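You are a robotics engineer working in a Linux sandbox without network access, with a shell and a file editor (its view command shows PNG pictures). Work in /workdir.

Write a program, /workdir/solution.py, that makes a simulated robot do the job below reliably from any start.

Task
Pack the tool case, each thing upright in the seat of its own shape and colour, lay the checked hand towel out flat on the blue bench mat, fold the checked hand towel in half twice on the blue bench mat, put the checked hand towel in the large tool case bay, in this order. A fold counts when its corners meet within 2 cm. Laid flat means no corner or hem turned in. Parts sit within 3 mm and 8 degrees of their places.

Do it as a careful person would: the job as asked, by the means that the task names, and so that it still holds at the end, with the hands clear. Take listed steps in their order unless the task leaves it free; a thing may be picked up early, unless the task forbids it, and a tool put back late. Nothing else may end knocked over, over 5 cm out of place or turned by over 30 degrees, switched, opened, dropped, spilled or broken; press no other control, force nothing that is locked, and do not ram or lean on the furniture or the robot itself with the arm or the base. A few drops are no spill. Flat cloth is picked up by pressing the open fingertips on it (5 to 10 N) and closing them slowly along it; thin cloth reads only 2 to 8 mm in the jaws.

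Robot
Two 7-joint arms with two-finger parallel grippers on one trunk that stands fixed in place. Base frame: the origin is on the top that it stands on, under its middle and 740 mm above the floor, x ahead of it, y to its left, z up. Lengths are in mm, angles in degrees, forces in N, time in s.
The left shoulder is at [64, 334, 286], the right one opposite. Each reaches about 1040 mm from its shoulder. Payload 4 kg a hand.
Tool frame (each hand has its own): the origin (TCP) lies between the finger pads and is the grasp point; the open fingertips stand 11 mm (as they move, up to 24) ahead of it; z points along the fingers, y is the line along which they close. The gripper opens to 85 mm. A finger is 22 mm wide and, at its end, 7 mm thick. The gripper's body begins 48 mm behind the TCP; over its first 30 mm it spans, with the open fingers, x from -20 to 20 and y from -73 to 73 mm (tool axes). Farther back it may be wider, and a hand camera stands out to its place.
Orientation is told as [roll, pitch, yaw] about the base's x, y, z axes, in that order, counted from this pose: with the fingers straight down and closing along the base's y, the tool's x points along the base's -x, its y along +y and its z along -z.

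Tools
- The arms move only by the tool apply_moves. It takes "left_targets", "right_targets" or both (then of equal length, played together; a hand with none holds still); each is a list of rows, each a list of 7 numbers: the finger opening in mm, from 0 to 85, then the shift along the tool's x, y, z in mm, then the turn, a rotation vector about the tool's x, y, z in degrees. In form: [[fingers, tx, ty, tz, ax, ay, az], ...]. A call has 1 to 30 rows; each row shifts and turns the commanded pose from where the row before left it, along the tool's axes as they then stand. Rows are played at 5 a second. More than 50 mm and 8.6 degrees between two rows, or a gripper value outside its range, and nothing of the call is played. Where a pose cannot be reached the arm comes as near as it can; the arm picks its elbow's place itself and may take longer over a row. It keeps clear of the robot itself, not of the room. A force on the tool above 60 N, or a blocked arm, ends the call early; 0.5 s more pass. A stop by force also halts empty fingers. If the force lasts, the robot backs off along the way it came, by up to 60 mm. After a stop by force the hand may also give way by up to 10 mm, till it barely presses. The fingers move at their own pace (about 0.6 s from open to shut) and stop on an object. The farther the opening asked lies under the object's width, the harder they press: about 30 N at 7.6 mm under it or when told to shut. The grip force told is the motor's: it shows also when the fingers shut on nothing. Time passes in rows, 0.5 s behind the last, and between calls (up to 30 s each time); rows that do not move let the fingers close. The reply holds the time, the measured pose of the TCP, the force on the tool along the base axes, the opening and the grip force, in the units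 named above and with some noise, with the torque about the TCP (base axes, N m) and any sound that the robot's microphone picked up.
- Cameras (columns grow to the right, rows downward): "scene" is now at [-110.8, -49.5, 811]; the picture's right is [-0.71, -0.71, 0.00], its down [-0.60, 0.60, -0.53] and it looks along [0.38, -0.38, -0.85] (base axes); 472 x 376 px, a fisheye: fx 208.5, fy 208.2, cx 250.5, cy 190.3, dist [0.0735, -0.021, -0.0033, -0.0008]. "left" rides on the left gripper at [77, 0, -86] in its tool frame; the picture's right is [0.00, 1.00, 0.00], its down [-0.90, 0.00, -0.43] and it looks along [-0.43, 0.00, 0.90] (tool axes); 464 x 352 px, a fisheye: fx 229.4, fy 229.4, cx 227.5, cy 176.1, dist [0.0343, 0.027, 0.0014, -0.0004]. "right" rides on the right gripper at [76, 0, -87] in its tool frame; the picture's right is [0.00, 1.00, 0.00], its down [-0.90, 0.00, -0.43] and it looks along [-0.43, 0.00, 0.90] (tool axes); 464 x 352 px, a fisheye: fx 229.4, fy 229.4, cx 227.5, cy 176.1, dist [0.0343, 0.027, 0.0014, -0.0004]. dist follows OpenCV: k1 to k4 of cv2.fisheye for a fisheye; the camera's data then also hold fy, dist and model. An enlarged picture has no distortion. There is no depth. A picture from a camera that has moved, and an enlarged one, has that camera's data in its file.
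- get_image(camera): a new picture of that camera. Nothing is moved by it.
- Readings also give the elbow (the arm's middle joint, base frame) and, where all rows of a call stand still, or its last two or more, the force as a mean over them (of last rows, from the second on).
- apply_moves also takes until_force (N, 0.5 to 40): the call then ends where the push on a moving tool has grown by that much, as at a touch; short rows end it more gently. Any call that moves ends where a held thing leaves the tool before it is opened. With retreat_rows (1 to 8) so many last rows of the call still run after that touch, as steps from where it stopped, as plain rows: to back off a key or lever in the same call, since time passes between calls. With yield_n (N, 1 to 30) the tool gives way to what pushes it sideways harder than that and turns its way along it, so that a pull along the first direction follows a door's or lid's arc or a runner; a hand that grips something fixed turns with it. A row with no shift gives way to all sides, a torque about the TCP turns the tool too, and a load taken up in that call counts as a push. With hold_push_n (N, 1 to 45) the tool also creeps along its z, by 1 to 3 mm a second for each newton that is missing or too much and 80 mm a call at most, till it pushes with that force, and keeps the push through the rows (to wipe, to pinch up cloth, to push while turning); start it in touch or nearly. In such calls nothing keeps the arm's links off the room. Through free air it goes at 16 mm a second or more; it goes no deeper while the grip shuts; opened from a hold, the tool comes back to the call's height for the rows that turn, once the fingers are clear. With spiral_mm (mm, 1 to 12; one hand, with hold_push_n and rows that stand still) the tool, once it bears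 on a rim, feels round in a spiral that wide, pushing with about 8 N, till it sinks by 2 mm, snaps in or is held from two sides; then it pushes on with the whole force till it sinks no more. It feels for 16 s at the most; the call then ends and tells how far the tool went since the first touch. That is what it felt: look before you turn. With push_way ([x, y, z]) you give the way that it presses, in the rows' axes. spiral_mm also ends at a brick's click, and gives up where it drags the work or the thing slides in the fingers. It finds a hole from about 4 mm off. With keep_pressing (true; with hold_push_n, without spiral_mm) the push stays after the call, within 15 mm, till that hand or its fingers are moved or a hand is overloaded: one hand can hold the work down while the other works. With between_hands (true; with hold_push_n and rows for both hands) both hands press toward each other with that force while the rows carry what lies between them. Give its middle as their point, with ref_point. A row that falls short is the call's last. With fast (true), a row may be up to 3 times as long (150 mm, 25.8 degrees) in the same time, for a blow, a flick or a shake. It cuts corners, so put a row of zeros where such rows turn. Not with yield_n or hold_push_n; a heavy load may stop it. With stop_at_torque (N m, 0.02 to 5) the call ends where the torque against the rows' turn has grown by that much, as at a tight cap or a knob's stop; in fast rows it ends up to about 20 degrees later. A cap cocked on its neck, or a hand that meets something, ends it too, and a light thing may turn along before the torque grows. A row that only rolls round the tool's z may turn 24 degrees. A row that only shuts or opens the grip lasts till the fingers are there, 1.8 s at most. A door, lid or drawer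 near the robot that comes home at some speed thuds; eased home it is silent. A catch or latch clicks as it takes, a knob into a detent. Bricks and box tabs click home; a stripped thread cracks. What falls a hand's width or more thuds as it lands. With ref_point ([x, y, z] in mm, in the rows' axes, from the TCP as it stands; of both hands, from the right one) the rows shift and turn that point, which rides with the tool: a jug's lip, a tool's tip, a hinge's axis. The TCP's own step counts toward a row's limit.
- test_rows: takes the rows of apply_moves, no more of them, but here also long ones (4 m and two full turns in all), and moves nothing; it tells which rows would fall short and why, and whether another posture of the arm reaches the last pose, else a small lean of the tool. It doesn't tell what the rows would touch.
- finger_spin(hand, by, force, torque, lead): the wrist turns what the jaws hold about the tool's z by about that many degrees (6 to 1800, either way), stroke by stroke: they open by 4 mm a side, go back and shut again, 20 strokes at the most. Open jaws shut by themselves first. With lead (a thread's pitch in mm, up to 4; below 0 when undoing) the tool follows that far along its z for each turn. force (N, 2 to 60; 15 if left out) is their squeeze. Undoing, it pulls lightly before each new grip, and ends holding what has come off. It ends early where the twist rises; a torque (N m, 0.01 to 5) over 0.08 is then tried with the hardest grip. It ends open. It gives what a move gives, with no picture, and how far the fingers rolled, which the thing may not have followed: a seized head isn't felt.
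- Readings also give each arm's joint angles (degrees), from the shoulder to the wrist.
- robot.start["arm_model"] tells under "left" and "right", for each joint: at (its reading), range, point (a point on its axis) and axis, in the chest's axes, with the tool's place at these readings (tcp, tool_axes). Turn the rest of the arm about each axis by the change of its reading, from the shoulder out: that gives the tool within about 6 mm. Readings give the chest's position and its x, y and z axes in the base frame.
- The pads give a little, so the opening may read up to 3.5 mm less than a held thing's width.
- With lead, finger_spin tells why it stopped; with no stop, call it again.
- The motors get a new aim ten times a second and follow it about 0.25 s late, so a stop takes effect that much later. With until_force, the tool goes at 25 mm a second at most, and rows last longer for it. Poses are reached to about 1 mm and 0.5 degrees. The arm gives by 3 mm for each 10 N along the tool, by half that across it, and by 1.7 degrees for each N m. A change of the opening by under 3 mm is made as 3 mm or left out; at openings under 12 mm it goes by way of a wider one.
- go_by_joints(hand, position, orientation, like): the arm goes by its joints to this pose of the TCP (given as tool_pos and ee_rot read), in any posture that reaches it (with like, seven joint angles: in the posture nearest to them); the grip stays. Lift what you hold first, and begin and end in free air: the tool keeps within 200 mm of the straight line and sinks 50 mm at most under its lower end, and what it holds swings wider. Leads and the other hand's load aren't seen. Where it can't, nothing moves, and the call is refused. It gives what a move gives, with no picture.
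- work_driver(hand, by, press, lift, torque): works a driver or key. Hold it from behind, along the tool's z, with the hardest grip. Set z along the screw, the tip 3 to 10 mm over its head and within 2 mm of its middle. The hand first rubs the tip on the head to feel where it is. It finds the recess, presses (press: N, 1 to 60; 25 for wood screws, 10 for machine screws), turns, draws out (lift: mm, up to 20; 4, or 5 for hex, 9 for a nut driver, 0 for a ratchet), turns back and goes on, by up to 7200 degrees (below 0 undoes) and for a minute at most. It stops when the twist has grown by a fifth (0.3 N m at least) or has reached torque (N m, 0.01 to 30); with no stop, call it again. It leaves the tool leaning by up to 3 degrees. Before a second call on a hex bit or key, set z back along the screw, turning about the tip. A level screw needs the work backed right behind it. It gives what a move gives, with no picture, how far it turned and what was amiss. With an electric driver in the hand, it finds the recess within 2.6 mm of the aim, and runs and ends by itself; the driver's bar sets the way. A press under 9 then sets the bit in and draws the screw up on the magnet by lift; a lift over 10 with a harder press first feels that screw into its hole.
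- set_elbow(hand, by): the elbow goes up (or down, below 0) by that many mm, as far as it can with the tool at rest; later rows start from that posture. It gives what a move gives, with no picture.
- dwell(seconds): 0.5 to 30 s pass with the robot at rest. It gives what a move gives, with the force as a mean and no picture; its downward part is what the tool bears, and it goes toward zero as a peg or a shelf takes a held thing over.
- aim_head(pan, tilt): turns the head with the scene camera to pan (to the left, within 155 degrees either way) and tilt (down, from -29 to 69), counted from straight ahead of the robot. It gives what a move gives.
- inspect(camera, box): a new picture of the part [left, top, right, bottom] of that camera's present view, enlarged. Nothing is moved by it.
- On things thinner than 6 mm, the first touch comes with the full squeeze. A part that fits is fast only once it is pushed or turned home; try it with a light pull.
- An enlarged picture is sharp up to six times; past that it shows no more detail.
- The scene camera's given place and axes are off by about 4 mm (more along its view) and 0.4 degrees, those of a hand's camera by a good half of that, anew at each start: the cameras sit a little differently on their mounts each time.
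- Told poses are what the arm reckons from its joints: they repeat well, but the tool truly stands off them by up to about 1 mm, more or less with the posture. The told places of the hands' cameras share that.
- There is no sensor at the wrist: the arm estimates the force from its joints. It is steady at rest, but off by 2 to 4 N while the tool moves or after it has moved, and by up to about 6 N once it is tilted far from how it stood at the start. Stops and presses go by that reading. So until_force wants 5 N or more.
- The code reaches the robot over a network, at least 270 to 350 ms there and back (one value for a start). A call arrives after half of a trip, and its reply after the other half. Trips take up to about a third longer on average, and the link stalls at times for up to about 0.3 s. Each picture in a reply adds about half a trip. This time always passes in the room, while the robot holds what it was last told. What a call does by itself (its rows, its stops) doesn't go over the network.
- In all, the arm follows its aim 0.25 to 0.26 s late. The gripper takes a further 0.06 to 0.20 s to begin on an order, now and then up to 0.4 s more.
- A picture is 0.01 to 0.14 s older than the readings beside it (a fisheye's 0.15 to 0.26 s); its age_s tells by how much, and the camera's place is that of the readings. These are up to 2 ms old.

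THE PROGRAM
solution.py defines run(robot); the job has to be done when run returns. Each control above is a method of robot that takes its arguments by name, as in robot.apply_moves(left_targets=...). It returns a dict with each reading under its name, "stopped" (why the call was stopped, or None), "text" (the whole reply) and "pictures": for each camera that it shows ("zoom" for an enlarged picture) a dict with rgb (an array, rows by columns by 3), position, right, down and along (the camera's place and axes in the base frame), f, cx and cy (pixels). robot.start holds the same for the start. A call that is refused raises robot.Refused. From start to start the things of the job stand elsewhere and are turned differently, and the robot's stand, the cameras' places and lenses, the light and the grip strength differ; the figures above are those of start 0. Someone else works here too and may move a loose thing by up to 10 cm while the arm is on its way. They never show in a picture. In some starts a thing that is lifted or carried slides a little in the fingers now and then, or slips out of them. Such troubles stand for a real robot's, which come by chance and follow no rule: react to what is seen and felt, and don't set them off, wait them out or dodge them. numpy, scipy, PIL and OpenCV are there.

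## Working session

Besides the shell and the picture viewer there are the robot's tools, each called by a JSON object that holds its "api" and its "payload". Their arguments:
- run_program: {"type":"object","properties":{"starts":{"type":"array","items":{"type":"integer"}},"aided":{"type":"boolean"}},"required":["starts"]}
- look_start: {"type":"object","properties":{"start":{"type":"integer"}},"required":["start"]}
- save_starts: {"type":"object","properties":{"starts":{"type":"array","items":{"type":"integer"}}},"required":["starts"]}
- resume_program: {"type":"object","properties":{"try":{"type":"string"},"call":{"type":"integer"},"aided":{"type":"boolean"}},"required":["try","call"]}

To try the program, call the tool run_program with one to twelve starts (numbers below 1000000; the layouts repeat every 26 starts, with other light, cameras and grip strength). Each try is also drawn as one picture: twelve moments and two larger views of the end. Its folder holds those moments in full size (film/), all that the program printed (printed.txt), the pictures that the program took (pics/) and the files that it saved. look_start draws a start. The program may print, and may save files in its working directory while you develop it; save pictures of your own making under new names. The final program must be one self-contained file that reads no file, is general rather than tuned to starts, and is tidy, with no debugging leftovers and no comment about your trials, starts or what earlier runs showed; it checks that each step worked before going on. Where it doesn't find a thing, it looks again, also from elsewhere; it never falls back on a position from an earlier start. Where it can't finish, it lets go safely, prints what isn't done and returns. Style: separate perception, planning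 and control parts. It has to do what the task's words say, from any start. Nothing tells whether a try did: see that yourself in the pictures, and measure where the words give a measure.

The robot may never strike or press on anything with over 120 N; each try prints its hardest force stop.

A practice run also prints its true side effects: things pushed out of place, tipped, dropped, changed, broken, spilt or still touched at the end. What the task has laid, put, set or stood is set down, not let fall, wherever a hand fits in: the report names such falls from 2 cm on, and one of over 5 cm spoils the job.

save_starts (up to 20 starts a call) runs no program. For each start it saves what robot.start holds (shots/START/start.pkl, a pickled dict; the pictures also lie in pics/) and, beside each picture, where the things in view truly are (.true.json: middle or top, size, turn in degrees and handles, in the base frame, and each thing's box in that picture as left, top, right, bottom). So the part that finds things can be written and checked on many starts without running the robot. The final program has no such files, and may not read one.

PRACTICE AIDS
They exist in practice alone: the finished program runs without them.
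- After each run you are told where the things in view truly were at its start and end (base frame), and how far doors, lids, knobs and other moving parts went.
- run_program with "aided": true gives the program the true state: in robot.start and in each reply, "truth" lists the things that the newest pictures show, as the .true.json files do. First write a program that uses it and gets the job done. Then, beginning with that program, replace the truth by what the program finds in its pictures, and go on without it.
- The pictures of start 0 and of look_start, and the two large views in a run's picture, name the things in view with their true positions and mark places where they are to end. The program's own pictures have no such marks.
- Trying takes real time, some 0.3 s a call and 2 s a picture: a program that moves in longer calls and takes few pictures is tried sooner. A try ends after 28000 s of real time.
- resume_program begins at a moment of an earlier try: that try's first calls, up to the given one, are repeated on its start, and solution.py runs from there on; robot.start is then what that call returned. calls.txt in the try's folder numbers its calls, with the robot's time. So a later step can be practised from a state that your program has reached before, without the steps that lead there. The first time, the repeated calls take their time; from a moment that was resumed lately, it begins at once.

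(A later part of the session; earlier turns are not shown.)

```bash
cd /workdir; cat src/c_things.py
```

```text
# =============================================================================
# Perception: mat, case, seats and parts
# =============================================================================

def gold(plan):
    return hue_likeness(plan.rgb, 51, 13, saturation(plan.view.bench).item() + 0.2)


def likeness(plan, kind):
    """0 to 1 for each cell of a plan: how much it has the colour of this kind of thing."""
    rgb, bench = plan.blur(plan.rgb, max(0.7, plan.step * 0.6)), plan.view.bench
    light = brightness(rgb) - brightness(bench)
    if kind is CASE:
        return ramp(light, -0.45, -0.7) * ramp(np.abs(chroma(rgb)[..., 0] + 0.08), 0.4, 0.28)
    if kind.hue is None:
        cooler = chroma(bench)[..., 0] - chroma(rgb)[..., 0]
        pale = ramp(cooler, 0.015, 0.06) * ramp(saturation(rgb), 0.32, 0.24) * ramp(light, -0.85, -0.55)
        return np.maximum(pale, gold(plan)) if kind.posts else pale
    if 10 < kind.hue < 60:  # bench and floor are warm, too
        like = hue_likeness(rgb, kind.hue, 13, saturation(bench).item() + 0.24)
        return like * ramp(light, -0.5, -0.3) if kind.hue < 35 else like
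    return hue_likeness(rgb, kind.hue, 12 if 200 < kind.hue < 240 else 16, 0.3)


def edge_channels(plan, kind):
    colour, light = (0.08, 0.15) if kind.hue is None else (0.3, 1.5)
    return np.dstack([chroma(plan.rgb) / colour, brightness(plan.rgb) / light])


def matches(plan, inside, kind, count, edges=None):
    """The places where a footprint is best filled with `inside`, ringed by the rest and lined by edges."""
    ring_width = max(6.0, 0.08 * kind.width)
    reach = int((np.hypot(kind.length, kind.width) / 2 + ring_width) / plan.step) + 1
    cells = plan.step * np.stack(np.meshgrid(*[np.arange(-reach, reach + 1)] * 2), -1)
    inside = np.where(plan.seen, inside, 0.3).astype(np.float32)
    ways = edges.ways() if edges else ()

    def swept(image, kernel):
        return cv2.filter2D(image, -1, kernel.astype(np.float32), borderType=cv2.BORDER_CONSTANT)

    best, best_yaw = np.full(inside.shape, -np.inf), np.zeros(inside.shape)
    for yaw in [0.0] if kind.round else np.arange(0.0, 180.0, 10.0 if kind in KINDS else 5.0):
        beyond = Placed(kind, np.zeros(2), yaw).beyond(cells)
        core, ring = beyond < 0, (beyond > 1) & (beyond < 1 + ring_width)
        score = swept(inside, core / core.sum() - ring / ring.sum())
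        if edges:
            line = np.abs(beyond) < plan.step / 2
            double = unit(2 * heading(np.dstack(np.gradient(beyond)[::-1]))) * (line / line.sum())[..., None]
            score = score / 2 + swept(ways[0], double[..., 0]) + swept(ways[1], double[..., 1])
        best_yaw[score > best] = yaw
        best = np.maximum(best, score)
    found = []
    for _ in range(count):
        cell = np.unravel_index(np.argmax(best), best.shape)
        if best[cell] < 0.25:
            break
        found.append(Placed(kind, plan.grid[cell], best_yaw[cell], score=float(best[cell])))
        best[norm(plan.grid - plan.grid[cell]) < kind.width] = -np.inf
    return found


def fit_outline(coarse, fine, guess, edge_points, shift, turn):
    """Move a guess until the edges that it should show lie on a plan's edges."""
    points, normals = outline(guess.kind)
    pose = np.r_[guess.at, guess.yaw]
    turn = 0 if guess.kind.round else turn
    for edges, reach in ((coarse, 1.0), (fine, 0.2)):

        def score(poses):
            ways = turned(normals, poses[:, 2:])
            ring = poses[:, None, :2] + turned(points, poses[:, 2:])
            return np.mean([edges.across(shown, ways).mean(-1) for shown in edge_points(ring, ways)], 0)

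        pose, value = best_pose(score, pose, shift * reach, turn * reach)
    return replace(guess, at=pose[:2], yaw=pose[2], score=value)


def fit_thing(view, guess, shift=6.0, turn=10.0, hidden_below=0.0):
    """The exact place of an upright thing, from the outline of its top and its foot."""
    kind = guess.kind
    top, low = guess.foot + kind.body, max(guess.foot + kind.coloured_from, hidden_below)
    step = max(0.5, kind.length / 300)
    plan = Plan(view, guess.at, np.hypot(kind.length, kind.width) + 2 * shift + 50, top, step)

    def edge_points(ring, ways):
        facing = np.sum((view.position[:2] - ring) * ways, -1) > 0
        if kind.hue is None:
            return ring, plan.where(ring, np.where(facing, max(guess.foot, hidden_below), top))
        return (plan.where(ring, np.where(facing, low, top)),)

    channels, sigma = edge_channels(plan, kind), 1.4 * step
    coarse, fine = Edges(plan, channels, max(sigma, shift / 4)), Edges(plan, channels, sigma)
    return fit_outline(coarse, fine, guess, edge_points, shift, turn)


def colour_score(view, part):
    """How well a part's top has its colour and its surroundings don't: 0 to 1."""
    kind = part.kind
    plan = Plan(view, part.at, kind.length + 50, part.foot + kind.body, 1.5)
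    like, beyond = likeness(plan, kind), part.beyond(plan.grid)
    if kind.hue is not None:
        like = plan.bridged(like, 0.75 * kind.width)
    elif kind.posts != (0.03 < gold(plan)[beyond < 0].mean() < 0.35):
        return 0.0
    around = like[(beyond > 3) & (beyond < 12)].mean()
    return max(0.0, like[beyond < -1].mean() - (0.3 if kind.hue is None else 0.8) * around)


def find_part(view, kind, middle, size, foot_at, ruled_out=lambda part: False):
    """The best sight of this part in a stretch of the bench, or None."""
    plan = Plan(view, middle, size, foot_at(middle) + kind.body, 2.0)
    inside, edges = likeness(plan, kind), None
    if kind.hue is None:
        edges = Edges(plan, edge_channels(plan, kind), 2.0)
    else:
        inside = plan.bridged(inside, 0.75 * kind.width)
    best = None
    for rough in matches(plan, inside, kind, 4, edges):
        rough.foot = foot_at(rough.at)
        if not view.shows(at_height(rough.outward(outline(kind, 16)[0]), plan.z)).all():
            continue
        if colour_score(view, rough) < 0.2:
            continue
        part = fit_thing(view, rough, shift=8.0, turn=12.0)
        part.score = np.sqrt(part.score * colour_score(view, part))
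        if part.score > 0.5 and not ruled_out(part) and (best is None or part.score > best.score):
            best = part
    return best


def find_large(view, kind, middle, size):
    """The mat or the case, roughly, from a wide picture."""
    plan = Plan(view, middle, size, kind.height * 0.7, 6.0)
    inside = likeness(plan, kind)
    found = matches(plan, plan.bridged(inside, 66) if kind is CASE else inside, kind, 1)
    return found[0] if found and found[0].score > 0.4 else None


def fit_seat(view, guess, shift=4.0, turn=4.0):
    """The exact place of an empty seat, from its coloured patch; the rim hides a little of it."""
    plan = Plan(view, guess.at, guess.kind.length * 1.2 + 2 * shift + 20, CASE_FLOOR, 0.5)

    def edge_points(ring, ways):
        patch, rim = ring + 0.4 * ways, plan.where(ring + RIM_PLAY * ways, RIM_TOP)
        hidden = np.sum((rim - patch) * ways, -1, keepdims=True) < 0
        return (np.where(hidden, rim, patch),)

    shade, beyond = np.log(plan.rgb + 12), guess.beyond(plan.grid)
    floor = np.median(shade[(beyond > 3) & (beyond < 10)], 0)
    contrast = np.median(shade[beyond < -4], 0) - floor
    way = contrast - (0 if guess.kind.hue is None else 0.8 * contrast.mean())
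    patch = (shade - floor) @ way / max(contrast @ way, 0.1)
    coarse, fine = Edges(plan, 3 * ramp(patch, 0.3, 0.9), max(1.0, shift / 3)), Edges(plan, 2 * patch, 0.7)
    return replace(fit_outline(coarse, fine, guess, edge_points, shift, turn), foot=CASE_FLOOR)


def find_seats(view, body, kinds=KINDS):
    """The empty seats that this view shows inside the case's body, by their colours and sizes."""
    plan = Plan(view, body.at, CASE.length + 90, CASE_FLOOR, 2.0)
    light, within = brightness(plan.rgb), body.beyond(plan.grid) < 5
    if not np.any(within & plan.seen):
        return {}
    lifted = light - np.median(light[within & plan.seen])
    pale = ramp(lifted, 0.35, 0.6) * ramp(saturation(plan.rgb), 0.35, 0.25)
    seats = {}
    for kind in kinds:
        inside = within * (pale if kind.hue is None else hue_likeness(plan.rgb, kind.hue, 16, 0.3))
        for rough in matches(plan, inside, kind, 1):
            if rough.score > 0.6 and view.shows(at_height(rough.outward(outline(kind, 24)[0]), plan.z)).all():
                seats[kind] = fit_seat(view, rough, 4.0, 8.0)
    return seats


def mount_error(sights):
    """How the camera sits off its told place, and the seats' middles, from several views of them.

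    sights is a list of (view, seats). The error is a shift and a turn in the camera's axes.
    """
    kinds = [kind for kind in KINDS if any(kind in seats for _, seats in sights)]

    def middles(error):
        found = {kind: [] for kind in kinds}
        for view, seats in sights:
            moved = view.corrected(error)
            for kind, seat in seats.items():
                ray = moved.axes @ view.axes.T @ (at_height(seat.at, CASE_FLOOR) - view.position)
                found[kind].append((moved.position + ray * (CASE_FLOOR - moved.position[2]) / ray[2])[:2])
        return {kind: np.array(points) for kind, points in found.items()}

    def misfit(error):
        scatter = [(points - points.mean(0)).ravel() / 0.4 for points in middles(error).values()]
        return np.concatenate(scatter + [error[:3] / 2.5, error[3:] / 0.25])

    error = least_squares(misfit, np.zeros(6), loss="soft_l1", f_scale=1.5).x
    return error, {kind: np.median(points, 0) for kind, points in middles(error).items()}


class Case:
    """The tool case and its seats; its own first axis runs from the large bay to the seats."""

    def __init__(self, body, seats):
        toward_seats = body.inward(np.mean([seat.at for seat in seats.values()], 0))[0]
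        self.body = replace(body, yaw=wrap(body.yaw + (180 if toward_seats < 0 else 0)))
        self.layout = {kind: (self.body.inward(seat.at), 90 * round((seat.yaw - body.yaw) / 90))
                       for kind, seat in seats.items()}

    def seat(self, kind):
        at, yaw = self.layout[kind]
        return Placed(kind, self.body.outward(at), self.body.yaw + yaw, CASE_FLOOR)

    def seats_middle(self):
        return np.mean([self.seat(kind).at for kind in self.layout], 0)

    def bay_middle(self):
        return self.body.outward([CASE_WALL + (BAY_LENGTH - CASE.length) / 2, 0])

    def walls(self):
        side = Kind("wall", CASE.length, CASE_WALL, CASE.height, CASE.height, 0)
        end = replace(side, length=CASE_WALL, width=CASE.width)
        x, y = (CASE.length - CASE_WALL) / 2, (CASE.width - CASE_WALL) / 2
        places = ((side, 0, y), (side, 0, -y), (end, x, 0), (end, -x, 0), (end, BAY_LENGTH + CASE_WALL - x, 0))
        return [Placed(kind, self.body.outward([x, y]), self.body.yaw) for kind, x, y in places]
```

```bash
cd /workdir; cat src/e_plan.py src/g_control.py
```

```text
# =============================================================================
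# Planning: reach, room for the fingers, and grips on the parts
# =============================================================================

class Reach:
    """A quick guess of what an arm reaches, from its shoulder, its links and its wrist."""

    def __init__(self, model, chest_position, chest_axes):
        points = np.array(model["point"], float)
        self.shoulder = chest_position + chest_axes @ np.r_[points[0, :2], points[1, 2]]
        self.hand_length = norm(np.array(model["tcp"]) - points[5])
        upper, fore = norm(points[3] - points[1]), norm(points[5] - points[3])
        self.longest = upper + fore
        self.shortest = np.sqrt(upper ** 2 + fore ** 2 + 2 * upper * fore * unit(model["range"][3][1])[0])

    def wrist(self, pose):
        return pose.backed(self.hand_length).at - self.shoulder

    def spare(self, pose):
        """How far the wrist stays from the nearest and farthest that it can be."""
        distance = norm(self.wrist(pose))
        return min(distance - self.shortest, self.longest - distance)

    def winding(self, pose):
        """The last joint's angle, about; it stops short of half a turn either way."""
        return pose.psi - 180 - heading(self.wrist(pose))

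    def unwound(self, pose):
        return pose.but(psi=pose.psi - 360 * np.round(self.winding(pose) / 360))

    def eased(self, pose, spare=25.0):
        """The pose with as little more lean as brings it well into reach."""
        outward = unit(heading(pose.at[:2] - self.shoulder[:2]))
        far = norm(self.wrist(pose)) > (self.shortest + self.longest) / 2
        for lean in np.arange(0.0, 50.0, 2.0):
            eased = pose.but(lean=pose.lean + outward * (lean if far else -lean))
            if self.spare(eased) >= spare:
                break
        return eased


@lru_cache(maxsize=64)
def hand_solids(opening):
    """Points round each pad, each finger's links, the gripper's body and the camera, in the tool's axes."""
    def finger(side, rises):
        return np.array([(x * (11 if rise < 35 else 20), side * (opening / 2 + out), tip_reach(opening) - rise)
                         for rise in rises for x in (-1, 0, 1) for out in (0, np.interp(rise, (15, 48), (7.5, 31)))])

    def across(*places):
        return np.array([(x, y, z) for x, z in places for y in (-35, 0, 35)], float)

    return ([finger(side, rises) for side in (-1, 1) for rises in ((0, 8, 15), (15, 23, 31, 40, 48, 62))]
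            + [across((-20, -48), (20, -48), (-38, -80), (38, -80)), across((60, -70), (92, -80))])


def clearance(pose, things):
    """The least gap between the hand and upright things, and between its body and the bench."""
    local = np.vstack(hand_solids(pose.grip))
    points = pose.at + local @ pose.axes().T
    least = points[local[:, 2] < -20, 2].min() - MAT.height - 5
    for thing in things:
        beside, above = thing.beyond(points[:, :2]), points[:, 2] - thing.foot - thing.kind.height
        least = min(least, np.maximum(beside, above).min())
    return least


@dataclass(eq=False)
class Grip:
    """A way to take a part: the hand's pose at it, open, and the part's width between the fingers."""
    part: Placed
    pose: Pose
    width: float
    cost: float = 0.0

    def holding(self):
        return self.pose.but(grip=self.width - 6.0)

    def at(self, place, turn):
        """The holding pose that stands the part on a place, turned by that much."""
        return self.holding().carried(at_height(self.part.at, self.part.foot),
                                      at_height(place.at, place.foot), turn)

    def moved_to(self, part):
        turn = 0.0 if part.kind.round else wrap(part.yaw - self.part.yaw, 180)
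        return replace(self, part=part, pose=self.at(part, turn).but(grip=self.pose.grip))


@dataclass(eq=False)
class Transfer:
    """A grip, and the place and turn with which the part is set down."""
    grip: Grip
    place: Placed
    turn: float
    cost: float
    seated: bool

    def pose(self):
        return self.grip.at(self.place, self.turn)


def tight(gap, wanted):
    return max(0.0, wanted - gap) / wanted


def arm_cost(reach, pose):
    """What speaks against a pose; infinite where the arm would not get there."""
    spare, winding = min(reach.spare(pose), reach.spare(pose.shifted(z=50))), abs(reach.winding(pose))
    if spare < 5 or winding > 168:
        return np.inf
    return 3 * tight(spare, 35) ** 2 + 2 * ramp(winding, 120, 168) + winding / 400


def grips(part, things, reach):
    """Ways to take a part with the pads flat on its sides, the best first."""
    kind = part.kind
    if kind.round:
        sides = [(psi, kind.width) for psi in np.arange(0.0, 360.0, 15.0)]
    else:
        sides = [(part.yaw + quarter * 90, kind.length if quarter % 2 else kind.width) for quarter in range(4)]
    found = []
    for psi, width in sides:
        if width > 70:
            continue
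        tip_height = max(RIM_TOP - CASE_FLOOR - 1, kind.body - 18)
        for lean in (0, -10, 10, -20, 20, -32, 32, -45, -55):
            upright = Pose(np.zeros(3), psi, lean * unit(psi))
            fingers, dip = upright.axes()[:, 2], 11 * abs(unit(lean)[1])
            tip = at_height(part.at + 8 * fingers[:2], part.foot + tip_height + dip * (1 - ramp(abs(lean), 0, 150)))
            pose = reach.unwound(upright.but(at=tip - tip_reach(width) * fingers))
            cost = arm_cost(reach, pose) + (lean / 30) ** 2 + 0.3 * (width > kind.width)
            if cost == np.inf:
                continue
            for play in (7.0, 5.0, 3.5):
                pose = pose.but(grip=min(85.0, width + 2 * play))
                gap = clearance(pose, things)
                if gap >= play:
                    break
            if gap >= 1.0:
                found.append(Grip(part, pose, width, cost + 5 * tight(min(gap, play), 6) ** 2))
    return sorted(found, key=lambda grip: grip.cost)


def transfers(ways, place, things, reach, seated):
    """Ways to stand a part on a place with one of these grips, the best first."""
    found = []
    for grip in ways[:24]:
        part = grip.part
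        turns = np.arange(-180.0, 181.0, 15.0) if part.kind.round else \
            wrap(place.yaw - part.yaw, 180) + np.array([-180.0, 0.0, 180.0])
        rated = [(arm_cost(reach, grip.at(place, turn)) + abs(turn) / 300, turn) for turn in turns]
        for cost, turn in sorted(pair for pair in rated if pair[0] < np.inf)[:8]:
            gap = clearance(grip.at(place, turn).but(grip=grip.width + 6), things)
            if gap >= 1.0:
                found.append(Transfer(grip, place, turn, grip.cost + cost + 4 * tight(gap, 6) ** 2, seated))
    return sorted(found, key=lambda transfer: transfer.cost)


def carry_path(transfer, things):
    """From the lift to a hover from which the camera looks straight down on the place, past the part."""
    grip, part, place = transfer.grip, transfer.grip.part, transfer.place
    ahead = unit(transfer.pose().psi) * (part.kind.length / 2 + 36)
    shares = np.linspace(0, 1, 3 + int(abs(transfer.turn) / 25))
    line = part.at + np.outer(np.linspace(0, 1, 30), place.at + ahead - part.at)
    below = [thing.foot + thing.kind.height for thing in things
             if thing.beyond(line).min() < part.kind.length / 2 + 40]
    height = max(below + [MAT.height + 10]) + 9
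    return [grip.at(Placed(part.kind, part.at + share * (place.at + ahead - part.at), foot=height),
                    share * transfer.turn) for share in shares]


def over(start, end, height=100.0):
    """A path that keeps the fingers above the things on the bench."""
    path = [start.but(z=height)] if start.at[2] < height - 25 else []
    return path + ([end.but(z=height), end] if end.at[2] < height - 25 else [end])


# =============================================================================
# Control: arms and cameras
# =============================================================================

class Trouble(Exception):
    """A step didn't work out."""


class Arms:
    """Moves the hands to poses in the bench frame, and takes their cameras' pictures."""

    def __init__(self, robot):
        self.robot, self.state = robot, robot.start
        self.grip = {hand: 85.0 for hand in HANDS}
        self.camera_error = {hand: np.zeros(6) for hand in HANDS}
        self.cameras = {}
        self.set_frame(0.0)

    def set_frame(self, yaw):
        self.frame = about_z(yaw)
        start = self.robot.start
        chest = (np.array(start["chest position"]) @ self.frame, self.frame.T @ np.array(start["chest axes"]).T)
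        self.reach = {hand: Reach(start["arm_model"][hand], *chest) for hand in HANDS}
        self.psi = {}

    def pose(self, hand):
        """The hand's measured pose, with the opening that it was last told."""
        turn = Rotation.from_euler("xyz", self.state[hand + "_ee_rot"], degrees=True).as_matrix()
        axes = self.frame.T @ turn @ FINGERS_DOWN
        lean = unit(heading(axes[:2, 2])) * np.degrees(np.arccos(np.clip(-axes[2, 2], -1, 1)))
        pose = Pose(np.array(self.state[hand + "_tool_pos"]) @ self.frame, 0.0, lean, self.grip[hand])
        spin = FINGERS_DOWN @ pose.axes().T @ axes @ FINGERS_DOWN
        pose = pose.but(psi=heading(spin[:2, 0]))
        if hand not in self.psi:
            return self.reach[hand].unwound(pose)
        return pose.but(psi=self.psi[hand] + wrap(pose.psi - self.psi[hand]))

    def width(self, hand):
        return self.state[hand + "_gripper_width"]

    def force(self, hand):
        return np.array(self.state[hand + "_contact_force"]) @ self.frame

    def _steps(self, paths, step, turn):
        """Waypoints cut into rows that both hands play together, each list led by the present pose."""
        lines = {hand: [self.pose(hand).vector()] for hand in paths}
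        for targets in zip(*paths.values()):
            changes = {hand: target.vector() - lines[hand][-1] for hand, target in zip(paths, targets)}
            count = max(max(norm(c[:3]) / step, (abs(c[3]) + norm(c[4:6])) / turn) for c in changes.values())
            count = max(1, int(np.ceil(count - 0.03)))
            for hand, change in changes.items():
                lines[hand] += list(lines[hand][-1] + np.outer(np.arange(1, count + 1) / count, change))
        return {hand: [Pose.of(vector) for vector in line] for hand, line in lines.items()}

    @staticmethod
    def _rows(poses):
        rows = []
        for before, after in zip(poses, poses[1:]):
            axes = before.axes()
            turn = Rotation.from_matrix(axes.T @ after.axes()).as_rotvec(degrees=True)
            rows.append([float(x) for x in (np.clip(after.grip, 0, 85), *((after.at - before.at) @ axes), *turn)])
        return rows

    def move(self, paths, step=45.0, **options):
        """Play each hand's list of poses; False if the move was stopped on the way."""
        lines = self._steps(paths, step, 8.0)
        count = len(next(iter(lines.values()))) - 1
        for first in range(0, count, 30):
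            chunk = {hand: line[first:first + 31] for hand, line in lines.items()}
            self.state = self.robot.apply_moves(
                **{hand + "_targets": self._rows(poses) for hand, poses in chunk.items()}, **options)
            for hand, poses in chunk.items():
                self.grip[hand], self.psi[hand] = poses[-1].grip, poses[len(poses) // 2].psi
            if self.state["stopped"]:
                return False
        return True

    def go(self, paths, step=45.0):
        """A move through free air."""
        if not self.move(paths, step):
            raise Trouble(f"a move was stopped: {self.state['stopped']}")

    def settle(self, hand, pose, within=0.4):
        for _ in range(3):
            now = self.pose(hand)
            if norm(now.at - pose.at) < within and abs(now.psi - pose.psi) + norm(now.lean - pose.lean) < 0.5:
                break
            self.go({hand: [pose]})

    def can(self, paths):
        lines = self._steps(paths, 400.0, 45.0)
        try:
            reply = self.robot.test_rows(**{hand + "_targets": self._rows(line) for hand, line in lines.items()})
        except self.robot.Refused:
            return False
        return "fall short" not in reply["text"]

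    def _view(self, picture, camera):
        axes = np.array([picture["right"], picture["down"], picture["along"]], float).T
        solids = []
        if camera in HANDS:
            pose = self.pose(camera)
            solids = [pose.at + solid @ pose.axes().T for solid in hand_solids(round(self.width(camera)))[:5]]
        return View(picture, np.array(picture["position"]) @ self.frame, self.frame.T @ axes, solids)

    def wide_view(self, camera):
        view = self._view(self.robot.get_image(camera=camera)["pictures"][camera], camera)
        if camera not in HANDS:
            return view
        pose = self.pose(camera)
        self.cameras[camera] = (view.picture, (view.position - pose.at) @ pose.axes(), pose.axes().T @ view.axes)
        return view.corrected(self.camera_error[camera])

    def camera_at(self, hand, pose):
        """The hand's camera as it would stand at a pose."""
        if hand not in self.cameras:
            self.wide_view(hand)
        picture, position, axes = self.cameras[hand]
        return View(picture, pose.at + pose.axes() @ position, pose.axes() @ axes)

    def close_view(self, hand, middle, radius, z=0.0):
        """An enlarged picture of a circle on the bench."""
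        camera = self.camera_at(hand, self.pose(hand))
        size = np.array(camera.picture["rgb"].shape[1::-1])
        pixels = np.clip(camera.pixels(at_height(middle + radius * unit(np.arange(0, 360, 30)), z)), 0, size)
        side = np.clip(np.ptp(pixels, axis=0).max(), 60, 260)
        corner = np.clip((pixels.min(0) + pixels.max(0) - side) / 2, 0, size - side)
        box = [int(x) for x in (*corner, *(corner + side))]
        picture = self.robot.inspect(camera=hand, box=box)["pictures"]["zoom"]
        return self._view(picture, hand).corrected(self.camera_error[hand])
```

```bash
cd /workdir; cat src/h_pack.py; cat dev/harness.py dev/tail_pack.py dev/lib.py
```

```text
# =============================================================================
# The job: finding the way round the bench, and packing the case
# =============================================================================

class Bench:
    """What has been seen on the bench. The right hand works at the case."""

    def __init__(self, arms):
        self.arms = arms
        self.mat = self.case = None

    def find_mat(self):
        for pan in (None, -45, 0, -90, 45, 90):
            if pan is not None:
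                self.arms.robot.aim_head(pan=pan, tilt=55)
            view = self.arms.wide_view("scene")
            mat = find_large(view, MAT, (0, 0), 2000)
            if mat:
                mat = fit_thing(view, mat, 10.0, 4.0)
                yaw = mat.yaw + (180 if mat.at @ unit(mat.yaw) < 0 else 0)
                self.arms.set_frame(yaw)
                self.mat = replace(mat, at=turned(mat.at, -yaw), yaw=0.0)
                return
        raise Trouble("the blue mat is not to be seen")

    def go_to_look(self, spot, z, psi=180.0, hand="right"):
        """Bring the hand's camera to look down on a spot; False if it can't get there."""
        arms, reach = self.arms, self.arms.reach[hand]
        pose = reach.eased(reach.unwound(Pose(at_height(spot, z), psi, grip=arms.grip[hand])))
        path = over(arms.pose(hand), pose)
        if not arms.can({hand: path}):
            return False
        arms.go({hand: path})
        return True

    def find_case(self):
        """Find the case and its seats; seeing them from all sides also shows how the camera sits."""
        arms = self.arms
        for offset in ((300, -75), (450, -75), (300, 75), (0, -200)):
            if not self.go_to_look(self.mat.outward(offset), 330, 270):
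                continue
            view = arms.wide_view("right")
            body = find_large(view, CASE, view.position[:2], 1000)
            seats = find_seats(view, body) if body else {}
            if len(seats) >= 3:
                break
        else:
            raise Trouble("the tool case is not to be seen")
        overview, middle = view, np.mean([seat.at for seat in seats.values()], 0)
        sights = []
        for offset, z, psi in (((0, 0), 150, 270), ((-25, 60), 110, 190), ((-25, -60), 110, 170), ((0, 0), 150, 90)):
            if self.go_to_look(middle + offset, z, psi):
                view = arms.close_view("right", middle + offset, z, CASE_FLOOR)
                sights.append((view, find_seats(view, body)))
                seats.update(sights[-1][1])
        error, middles = mount_error(sights)
        arms.camera_error["right"] = error
        overview = overview.corrected(error)
        self.mat = fit_thing(overview, self.mat, 15.0, 2.5)
        self.case = Case(fit_thing(overview, body, 15.0, 4.0),
                         {kind: replace(seats[kind], at=at) for kind, at in middles.items()})

    def foot_at(self, point):
        if self.case.body.beyond(point) < 0:
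            return CASE_FLOOR
        return MAT.height if self.mat.beyond(point) < 0 else 0.0


class Packer:
    """Packs the parts into their seats, one by one, and checks each."""

    def __init__(self, bench):
        self.bench, self.arms, self.reach = bench, bench.arms, bench.arms.reach["right"]
        self.loose, self.packed = {}, {}

    def run(self):
        wanted = [kind for kind in KINDS if kind in self.bench.case.layout]
        tries = dict.fromkeys(wanted, 0)
        self.search(wanted)
        while True:
            left = [kind for kind in wanted if kind not in self.packed and tries[kind] < 7]
            if not left:
                return [kind for kind in KINDS if kind not in self.packed]
            kind = min(left, key=lambda kind: self.awkwardness(kind) + 2 * tries[kind])
            tries[kind] += 1
            try:
                self.pack(kind)
            except Trouble as trouble:
                print(f"{kind.name}: {trouble}")
                self.let_go()

    # ---- looking for parts

    def search_spots(self):
        mat, case = self.bench.mat, self.bench.case.body
        far = mat.inward(case.at)[0] + CASE.length / 2 - 70
        lines = ((-MAT.width / 2 - 65, far), (-70, far - 160), (90, far - 160), (MAT.width / 2 + 50, far))
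        return [mat.outward([x, y]) for y, first in lines for x in np.arange(first, -MAT.length / 2 - 130, -165)]

    def search(self, kinds, near=None):
        """Look along the bench, or outward from a place, till these parts are found."""
        for kind in kinds:
            self.loose.pop(kind, None)
        spots = self.search_spots()
        if near is not None:
            spots = [near] + sorted(spots, key=lambda spot: norm(spot - near))
        for spot in spots:
            if all(kind in self.loose and self.loose[kind].score > 0.62 for kind in kinds):
                return
            if self.bench.go_to_look(spot, 200):
                self.note_parts(self.arms.close_view("right", spot, 140), kinds, spot, 340)

    def note_parts(self, view, kinds, spot, size):
        def ruled_out(part):
            seat = self.bench.case.seat(part.kind)
            taken = [other for other in (*self.loose.values(), *self.packed.values())
                     if other.kind is not part.kind and (other.kind.hue is not None or other.score > part.score)]
            return norm(part.at - seat.at) < 12 or any(other.beyond(part.at) < 5 for other in taken)

        for kind in sorted(kinds, key=lambda kind: kind.hue is None):
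            part = find_part(view, kind, spot, size, self.bench.foot_at, ruled_out)
            if part and (kind not in self.loose or part.score > self.loose[kind].score):
                self.loose[kind] = part

    # ---- choosing what to do

    def things_but(self, kind):
        others = [part for part in (*self.loose.values(), *self.packed.values()) if part.kind is not kind]
        return others + self.bench.case.walls()

    def awkwardness(self, kind):
        """Low parts go first, so that the fingers pass over them later; hemmed-in ones wait."""
        if kind not in self.loose:
            return 30.0
        ways = grips(self.loose[kind], self.things_but(kind), self.reach)
        return 0.7 * KINDS.index(kind) + (ways[0].cost if ways else 25.0)

    def plan(self, part):
        """The best transfer that the arm can make: to the seat, or else to the mat for a new grip."""
        things = self.things_but(part.kind)
        ways = grips(part, things, self.reach)
        found = transfers(ways, self.bench.case.seat(part.kind), things, self.reach, True)[:8]
        rest = max((Placed(part.kind, self.bench.mat.outward([x, y]), 0.0, MAT.height)
                    for x in (150, 60) for y in (-40, 40)),
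                   key=lambda spot: min(70.0, *(thing.beyond(spot.at) for thing in things)))
        found += [replace(way, cost=way.cost + 3) for way in transfers(ways, rest, things, self.reach, False)[:14]]
        for transfer in sorted(found, key=lambda way: way.cost):
            grip = transfer.grip.pose
            path = over(self.arms.pose("right"), grip.backed(85)) + [grip] + carry_path(transfer, things)
            if self.arms.can({"right": path + [transfer.pose()]}):
                return transfer
        raise Trouble("no grip is in reach")

    # ---- doing it

    def pack(self, kind):
        if kind not in self.loose:
            self.search([kind])
        transfer = self.approach(kind)
        self.take(transfer)
        if transfer.seated:
            transfer = self.aim_at_seat(transfer)
        self.set_down(transfer)
        self.check(transfer)

    def approach(self, kind):
        """Stand over the part, and make sure that it is still where it was."""
        for _ in range(5):
            if kind not in self.loose:
                raise Trouble("it is not to be seen")
            part = self.loose[kind]
            transfer = self.plan(part)
            self.arms.go({"right": over(self.arms.pose("right"), transfer.grip.pose.backed(85).but(grip=85))})
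            view = self.arms.close_view("right", part.at, kind.length / 2 + 35, part.foot + kind.body)
            seen = find_part(view, kind, part.at, kind.length + 70, lambda at: part.foot)
            if not seen:
                self.search([kind], near=part.at)
                continue
            self.loose[kind] = seen
            turn = 0.0 if kind.round else wrap(seen.yaw - part.yaw, 180)
            if norm(seen.at - part.at) < 8 and abs(turn) < 6:
                return replace(transfer, grip=transfer.grip.moved_to(seen), turn=transfer.turn - turn)
        raise Trouble("it doesn't stay in one place")

    def take(self, transfer):
        arms, grip = self.arms, transfer.grip
        above = grip.pose.shifted(z=grip.part.kind.height + 4)
        arms.go({"right": [above]})
        arms.settle("right", above, 0.7)
        if not arms.move({"right": [grip.pose]}, 4.0, until_force=12):
            raise Trouble("the fingers came down on something")
        arms.go({"right": [grip.holding()] * 2})
        if abs(arms.width("right") + 1.5 - grip.width) > 3.5:
            raise Trouble("the fingers did not close on it as they should")
        arms.go({"right": carry_path(transfer, self.things_but(grip.part.kind))}, 35.0)
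        if arms.width("right") < grip.width - 5:
            raise Trouble("it slipped out")

    def aim_at_seat(self, transfer):
        seat = transfer.place
        view = self.arms.close_view("right", seat.at, seat.kind.length / 2 + 25, CASE_FLOOR)
        seen = fit_seat(view, seat, 6.0, 4.0)
        if seen.score < 0.35:
            raise Trouble("its seat is not where it was")
        turn = 0.0 if seat.kind.round else seen.yaw - seat.yaw
        return replace(transfer, place=seen, turn=transfer.turn + turn)

    def set_down(self, transfer):
        arms, pose = self.arms, transfer.pose()
        near = pose.shifted(z=RIM_TOP - CASE_FLOOR + 6)
        arms.go({"right": [pose.but(z=max(arms.pose("right").at[2], near.at[2])), near]}, 25.0)
        arms.settle("right", near)
        arms.move({"right": [pose.shifted(z=-0.5)]}, 1.6, until_force=8)
        if transfer.seated and arms.pose("right").at[2] > pose.at[2] + 3.5:
            down = [float(x) for x in -arms.pose("right").axes()[2]]
            arms.move({"right": [arms.pose("right")] * 3}, hold_push_n=10, spiral_mm=7, push_way=down)
        opened = arms.pose("right").but(grip=transfer.grip.width + 6)
        arms.go({"right": [opened, opened, opened.shifted(z=45)]}, 15.0)
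        self.loose[transfer.place.kind] = transfer.place

    def check(self, transfer):
        place, kind = transfer.place, transfer.place.kind
        if not transfer.seated:
            return
        self.arms.go({"right": [transfer.pose().backed(85).but(grip=85)]})
        view = self.arms.close_view("right", place.at, kind.length / 2 + 25, place.foot + kind.body)
        seen = fit_thing(view, place, 8.0, 10.0, RIM_TOP)
        if seen.score < 0.3 or norm(seen.at - place.at) > 3.0 or abs(seen.yaw - place.yaw) > 6:
            self.loose[kind] = replace(seen, foot=CASE_FLOOR + 3)
            raise Trouble("it doesn't sit in its seat")
        self.packed[kind] = self.loose.pop(kind)

    def let_go(self):
        pose = self.arms.pose("right")
        opened = pose.but(grip=min(85.0, self.arms.width("right") + 10))
        self.arms.move({"right": [opened, opened.but(z=max(pose.at[2], 110))]}, 25.0)
        self.arms.move({"right": [self.arms.pose("right").but(grip=85)]})


# ---------------------------------------------------------------- dev harness
import os, pickle, time, traceback, sys
np.set_printoptions(precision=1, suppress=True, linewidth=220)
cv2.setNumThreads(1)
START = int(os.getcwd().split('start')[-1]) if 'start' in os.getcwd() else 0
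_LOG = open('log.txt', 'w'); _T0 = time.time(); _A = [None]; _N = [0]; TRUTH = {}
def log(*a):
    A = _A[0]
    print(f"[{A.state['clock'] if A else 0:.0f}|{time.time()-_T0:.0f}|c{_N[0]}]", *a, file=_LOG, flush=True)
_print = print
def print(*a, **k):
    _print(*a, **k)
    if 'file' not in k: log('PRINT', *a)
def _caller():
    f = sys._getframe(2); names = []
    while f and len(names) < 3:
        if f.f_code.co_name not in ('go', 'move', '_move', 'run', '<lambda>', '_w', 'dev'): names.append(f.f_code.co_name)
        f = f.f_back
    return '<'.join(names[:2])
class Spy:
    def __init__(s, r): s.r = r; s.start = r.start; s.Refused = r.Refused; s.last = None; s.note(r.start)
    def note(s, o):
        for t in o.get('truth', None) or []: TRUTH[t['name']] = t
        s.last = o
    def __getattr__(s, n):
        f = getattr(s.r, n)
        def g(**k):
            _N[0] += 1
            o = f(**k); s.note(o); return o
        return g
_init = Arms.__init__
def _i(s, r): _init(s, r); _A[0] = s
Arms.__init__ = _i
_mv = Arms.move
def _move(s, paths, step=45.0, **o):
    ok = _mv(s, paths, step, **o)
    extra = [l for l in s.state['text'].split('\n') if l and not l.startswith(('clock', 'left_', 'right_', 'chest', 'head', 'left joints', 'right joints', 'truth'))]
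    log(_caller(), *[f"{h[0]} {s.pose(h).vector()} e{(s.pose(h).vector()-paths[h][-1].vector())[:4]} w{s.width(h)} gf{s.state[h+'_gripper_force']} F{s.force(h)} j{np.round(s.state[h+'_joint angles']).astype(int).tolist()}" for h in paths], s.state['stopped'] or '', *extra)
    return ok
Arms.move = _move
_can = Arms.can
def _c(s, paths):
    ok = _can(s, paths)
    if not ok: log('cannot', _caller(), [p.vector().round().astype(int).tolist() for h in paths for p in paths[h][:3]], s.robot.last['text'][:260].replace('\n', ' '))
    return ok
Arms.can = _c
def tr(name):
    t = TRUTH.get(name)
    if not t: return None
    F = _A[0].frame
    if 'own_corners' in t: return np.array(t['own_corners']) @ F
    return np.r_[np.array(t['centre']) @ F, t['yaw'] - heading(F[:2, 0]) + (90 if name == 'fuse carton' else 0), t['tilt']]
os.makedirs('views', exist_ok=True)
def _wrapview(name):
    f = getattr(Arms, name)
    def _w(s, *a, **k):
        v = f(s, *a, **k); who = _caller(); fresh = {t['name']: t for t in s.robot.last.get('truth', None) or []}
        pickle.dump(dict(picture=v.picture, position=v.position, axes=v.axes, solids=v.in_the_way, truth=fresh, frame=s.frame, who=who, args=a, pose={h: s.pose(h).vector() for h in HANDS}), open(f'views/{_N[0]:04d}.pkl', 'wb'))
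        t = fresh.get('checked hand towel')
        log('view', who, a[0], *([np.round(tr(t['name'])).astype(int).tolist(), 'open', t['lies_open'], 'top', t['top_z']] if t and SHOW_TOWEL[0] else []))
        return v
    setattr(Arms, name, _w)
SHOW_TOWEL = [False]
_wrapview('wide_view'); _wrapview('close_view')
def _show(p):
    if not isinstance(p, Placed): return p
    t = tr(p.kind.name) if p.kind.name != 'bench mat' else None
    return f"{p.kind.name} {p.at} yaw {p.yaw:.1f} foot {p.foot:.1f} s{p.score:.2f}" + (f" TRUE {t} err {p.at-t[:2]} {wrap(p.yaw-t[3],180):.1f}" if t is not None else '')
def trace(name, show=_show, owner=None):
    f = getattr(owner, name) if owner else globals()[name]
    def _w(*a, **k):
        o = f(*a, **k)
        if o is not None and (owner or sys._getframe(1).f_code.co_name not in ('find_part', 'find_seats')): log(' ', name, show(o))
        return o
    if owner: setattr(owner, name, _w)
    else: globals()[name] = _w
for _n in ('find_part', 'fit_thing', 'fit_seat', 'find_large'): trace(_n)
trace('find_seats', lambda o: [(k.name.split()[1], p.at.round(1).tolist(), round(p.score, 2)) for k, p in o.items()])
trace('mount_error', lambda o: (o[0].round(2).tolist(), [(k.name.split()[1], p.round(1).tolist()) for k, p in o[1].items()]))
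trace('plan', lambda t: f"{t.grip.part.kind.name} grip {t.grip.pose.vector()} -> {t.pose().vector()} cost {t.grip.cost:.1f}/{t.cost:.1f} seated {t.seated}", Packer)
_run = globals().get('run')
def run(robot):
    try: (globals().get('dev') or _run)(Spy(robot))
    except BaseException:
        log(traceback.format_exc()); _print(traceback.format_exc()[-600:])
    log('end, cpu', time.process_time())
_aim=Packer.aim_at_seat
def _aim2(s,t):
    held=t.grip.part; now=s.arms.pose('right'); g=t.grip.holding()
    foot=now.at+now.axes()@g.axes().T@(at_height(held.at,held.foot)-g.at)
    exp=Placed(held.kind,foot[:2],held.yaw+now.psi-g.psi,foot[2])
    v=s.arms.close_view('right',exp.at,held.kind.length/2+15,exp.foot+held.kind.body)
    log('   held expected',_show(exp)); fit_thing(v,exp)
    return _aim(s,t)
Packer.aim_at_seat=_aim2
def dev(robot):
    arms=Arms(robot); bench=Bench(arms); bench.find_mat(); bench.find_case()
    print('left',[k.name for k in Packer(bench).run()])
import sys,pickle,glob,json,time,numpy as np,cv2
sys.path.insert(0,'/workdir/dev'); from util import B,load; from mont import mont
exec(''.join(open(f).read() for f in sorted(glob.glob('/workdir/src/*.py'))))
cv2.setNumThreads(1)
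np.set_printoptions(precision=2,suppress=True,linewidth=200)
def V(p): return View(p,np.array(p['position'])@B,B.T@np.array([p['right'],p['down'],p['along']]).T)
def truth(T,k):
    t=T[k.name]; return np.r_[(np.array(t['centre'])@B)[:2],t['yaw']+45+(90 if k.name=='fuse carton' else 0)]
def u8(a): return np.clip(a,0,255).astype(np.uint8)[:,:,::-1].copy()
def LV(f):
    d=pickle.load(open(f,'rb')); d['view']=View(d['picture'],d['position'],d['axes'],d['solids']); return d
def TR(d,name):
    t=d['truth'].get(name); F=d['frame']
    if not t: return None
    if 'own_corners' in t: return np.array(t['own_corners'])@F
    return np.r_[np.array(t['centre'])@F,t['yaw']-heading(F[:2,0])+(90 if name=='fuse carton' else 0),t['tilt']]
```

```bash
cd /workdir; cat dev/xlib.py dev/t6.py dev/t3.py; ls runs; ls runs/016* runs/017*
```

```text
import numpy as np, time, cv2, json, pickle
from scipy.spatial.transform import Rotation as Rot
S=np.sqrt(.5)
B=np.array([[S,S,0],[-S,S,0],[0,0,1]])
R0=np.diag([-1.,1,-1])
BASE={'left':np.array([60,330,0])@B,'right':np.array([60,-330,0])@B}
def axes(q):
    return Rot.from_rotvec([q[5],-q[4],0],degrees=True).as_matrix()@Rot.from_euler('z',q[3],degrees=True).as_matrix()@R0
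def Q(u,v,z,psi,lu=0,lv=0,g=85): return np.array([u,v,z,psi,lu,lv,g],float)
def f0(a): return np.round(np.array(a,float),1).tolist()
class X:
    def __init__(s,robot):
        s.r=robot; s.st=robot.start; s.cmd={}; s.t0=time.time()
        for h in ('left','right'): s.cmd[h]=s.meas(h); s.cmd[h][6]=s.st[h+'_gripper_width'] if s.st[h+'_gripper_force']<3 else 0; s.cmd[h][6]=min(85,max(0,s.cmd[h][6]))
    def pose(s,h):
        return np.array(s.st[h+'_tool_pos'])@B, B.T@Rot.from_euler('xyz',s.st[h+'_ee_rot'],degrees=True).as_matrix()@R0
    def meas(s,h):
        p,R=s.pose(h); z=R[:,2]; t=np.degrees(np.arccos(np.clip(-z[2],-1,1))); l=z[:2]/max(np.linalg.norm(z[:2]),1e-9)*t
        M=Rot.from_rotvec([l[1],-l[0],0],degrees=True).as_matrix().T@R@R0
        psi=np.degrees(np.arctan2(M[1,0],M[0,0]))
        if h in s.cmd: ref=s.cmd[h][3]
        else:
            w=p-310*z-BASE[h]; j7=s.st[h+'_joint angles'][6]
            ref=np.degrees(np.arctan2(w[1],w[0]))+180+(j7 if h=='right' else -j7)
        psi+=360*np.round((ref-psi)/360)
        return np.array([*p,psi,*l,s.st[h+'_gripper_width']])
    def force(s,h): return np.array(s.st[h+'_contact_force'])@B
    def rows(s,paths,step=45,turn=8,frm='meas'):
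        n=len(next(iter(paths.values()))); cur={h:s.cmd[h].copy() for h in paths}; seq={h:[] for h in paths}
        steps=step if isinstance(step,(list,tuple)) else [step]*n
        for i in range(n):
            k=1
            for h in paths:
                d=paths[h][i]-cur[h]
                k=max(k,np.ceil(np.linalg.norm(d[:3])/steps[i]-1e-6),np.ceil((abs(d[3])+np.linalg.norm(d[4:6]))/turn))
            for h in paths:
                for j in range(1,int(k)+1): seq[h].append(cur[h]+(paths[h][i]-cur[h])*j/k)
                cur[h]=paths[h][i].copy()
        return seq
    def enc(s,q0,seq):
        p,R=q0[:3],axes(q0); out=[]
        for q in seq:
            R1=axes(q); out.append([float(x) for x in [np.clip(q[6],0,85),*(R.T@(q[:3]-p)),*Rot.from_matrix(R.T@R1).as_rotvec(degrees=True)]]); p,R=q[:3],R1
        return out
    def go(s,left=None,right=None,step=45,turn=8,tag='',**kw):
        paths={h:(v if isinstance(v,list) else [v]) for h,v in (('left',left),('right',right)) if v is not None}
        seq=s.rows(paths,step,turn); n=len(next(iter(seq.values())))
        for a in range(0,n,30):
            t=time.time()
            s.st=s.r.apply_moves(**{h+'_targets':s.enc(s.cmd[h],seq[h][a:a+30]) for h in seq},**kw)
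            for h in seq: s.cmd[h]=seq[h][a:a+30][-1].copy()
            s.rep(tag,list(seq),t)
            if s.st['stopped'] or 'hold_push_n' in kw:
                for h in seq: g=s.cmd[h][6]; s.cmd[h]=s.meas(h); s.cmd[h][6]=g
                if s.st['stopped']: break
    def test(s,left=None,right=None):
        paths={h:(v if isinstance(v,list) else [v]) for h,v in (('left',left),('right',right)) if v is not None}
        seq=s.rows(paths,300,45)
        return s.r.test_rows(**{h+'_targets':s.enc(s.cmd[h],seq[h]) for h in seq})['text']
    def rep(s,tag,hands,t):
        extra=[l for l in s.st['text'].split('\n') if not l.startswith(('clock','left_','right_','chest','head','left joints','right joints'))]
        print(f"[{s.st['clock']:.1f} rt{time.time()-t:.1f}] {tag}",*[f"{h[0]} {f0(s.meas(h))} F{f0(s.force(h))} gf{s.st[h+'_gripper_force']} j{np.round(s.st[h+'_joint angles']).astype(int).tolist()}" for h in hands],s.st['stopped'] or '',*extra,flush=True)
    def towel(s,r):
        for t in r.get('truth',[]):
            if t['name']=='checked hand towel':
                c=np.array(t['own_corners'])@B
                print('   towel',np.round(c).astype(int).tolist(),'mid',np.round(np.array(t['centre'])@B),'open',t['lies_open'],'top',t['top_z'],{k:v for k,v in t.items() if k not in('name','own_corners','corners','centre','lies_open','top_z','box')},flush=True); s.tw=t; s.tc=c
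    def snap(s,cam='scene',box=None):
        r=s.r.inspect(camera=cam,box=box) if box else s.r.get_image(camera=cam)
        s.towel(r); return next(iter(r['pictures'].values()))
    def d(s,h,du=0,dv=0,dz=0,dpsi=0,g=None):
        q=s.cmd[h]+np.array([du,dv,dz,dpsi,0,0,0])
        if g is not None: q[6]=g
        return q
def ext(w):
    return 11+57.15*(np.sqrt(1-((w/2-5)/57.15)**2)-np.cos(np.radians(41)))*13/14
BOX=[150,110,300,260]
def pinch(x,poses,w=40,surf=3,push=7):
    kw={h:np.r_[q[:2],70,q[3:6],w] for h,q in poses.items()}
    x.go(**kw,tag='above')
    kw={h:np.r_[q[:2],surf+ext(w)+1,q[3:6],w] for h,q in poses.items()}
    x.go(**kw,step=15,tag='near')
    kw={h:[np.r_[q[:2],surf+ext(w)+1,q[3:6],g] for g in (w,w,w,w*.6,w*.3,0,0)] for h,q in poses.items()}
    x.go(**kw,hold_push_n=push,tag='pinch')
def release(x,hands,w=45,up=80):
    x.go(**{h:[x.d(h,g=w),x.d(h,dz=up,g=w)] for h in hands},step=25,tag='release')
def pinch(x,poses,w=36,surf=3,push=7,seq=(.5,0,0)):
    x.go(**{h:np.r_[q[:2],70,q[3:6],w] for h,q in poses.items()},tag='above')
    x.go(**{h:np.r_[q[:2],surf+ext(w)+1,q[3:6],w] for h,q in poses.items()},step=15,tag='near')
    x.go(**{h:[np.r_[q[:2],surf+ext(w)+1,q[3:6],g*w] for g in (1,1,1)+tuple(seq)] for h,q in poses.items()},hold_push_n=push,tag='pinch')
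def look(x):
    x.go(left=Q(100,200,300,180),right=Q(470,70,330,180)); return x.snap('right',[110,20,350,220])
def pinch(x,poses,w=36,surf=3,push=7,seq=(0,0,0)):
    x.go(**{h:np.r_[q[:2],surf+ext(w)+2,q[3:6],w] for h,q in poses.items()},step=25,tag='near')
    x.go(**{h:[np.r_[q[:2],surf+ext(w)+2,q[3:6],g*w] for g in (1,1,1,1)+tuple(seq)] for h,q in poses.items()},hold_push_n=push,tag='pinch')
def arc(p,n,W,psi,lean=25,z1=30,top=.44):
    out=[]
    for t in (.1,.25,.4,.5,.6,.75,.9,1):
        z=28+min(t*1.05,1.05*(1-t),top)*W+(z1-28)*t
        out.append(Q(*(p+n*t*W),z,psi,*(-n*lean*np.clip((t-.2)/.6,0,1)),g=0))
    return out
import lib
from lib import *
import itertools
src=open('src/c_things.py').read(); src=src[src.index('def fit_seat'):src.index('def find_seats')].replace('0.4 * ways','GROW * ways')
exec(src,lib.__dict__)
data={}
for s,e in ((2,[-1.57,1.11,1.56,0.17,-0.04,0.13,-0.98,1.22]),(6,[-0.49,2.58,2.68,0.17,0.24,0,1.25,-0.57])):
    L=[]
    for n in (7,10,13,16):
        d=LV(f'runs/016_start{s}/views/{n:04d}.pkl'); v=d['view'].corrected(np.array(e[:6])); v.position=v.position+np.r_[e[6:],0]
        L.append((v,find_seats(v,Placed(CASE,TR(d,'tool case')[:2] if TR(d,'tool case') is not None else np.array([840,16.])))))
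    data[s]=L
for grow,play,top in itertools.product((0,.4),(1,1.5),(11,13,15)):
    lib.GROW,lib.RIM_PLAY,lib.RIM_TOP=grow,play,top; o=[]
    for s,L in data.items():
        S=[(v,{k:lib.fit_seat(v,g,2,2) for k,g in se.items()}) for v,se in L]
        e,m=mount_error(S)
        sc=np.concatenate([g.at-np.mean([se2[k].at for _,se2 in S if k in se2],0) for v,se in S for k,g in se.items()])
        o+=[round(sc.std(),2),round(np.mean([g.score for v,se in S for g in se.values()]),3),e]
    print(grow,play,top,*o)
from lib import *
for s in (6,2,13,21):
    d,T=pickle.load(open(f'runs/014_start{s}/data.pkl','rb'))
    vs=[V(p) for p,q in d]
    case=Placed(CASE,np.array([840,15.6]),0)
    t=time.time(); S=[(v,find_seats(v,case)) for v in vs[3:5]]; print('seats t',time.time()-t)
    for v,se in S: print(' '.join(f"{k.name.split()[1]} {p.at[0]:.1f},{p.at[1]:.1f},{wrap(p.yaw,90):.1f}({p.score:.2f})" for k,p in se.items()))
    for k in KINDS:
        tr=truth(T,k); o=[]
        t=time.time()
        for i,(v,(p,q)) in enumerate(zip(vs,d)):
            if i in (3,4): continue
            f=find_part(v,k,q[:2],(360,240) if i<3 else 150,lambda a:0.0,lambda p:case.beyond(p.at)<0)
            if f: o.append(f"{i}:{f.at[0]-tr[0]:.1f},{f.at[1]-tr[1]:.1f},{0 if k.round else wrap(f.yaw-tr[2],180):.1f}({f.score:.2f})")
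        print('  ',k.name,round(tr[0]),*o,f't{time.time()-t:.1f}')
002_start1
004_start14
006_start0
007_start0
008_start0
009_start0
010_start0
011_start0
012_start0
013_start0
014_start13
014_start2
014_start21
014_start4
014_start5
014_start6
015_start0
016_start2
016_start6
017_start2
runs/016_start2:
calls.txt
film
film.png
log.txt
pics
printed.txt
solution.py
views

runs/016_start6:
calls.txt
film
film.png
log.txt
pics
printed.txt
solution.py
views

runs/017_start2:
calls.txt
film
film.png
log.txt
pics
printed.txt
solution.py
views
```

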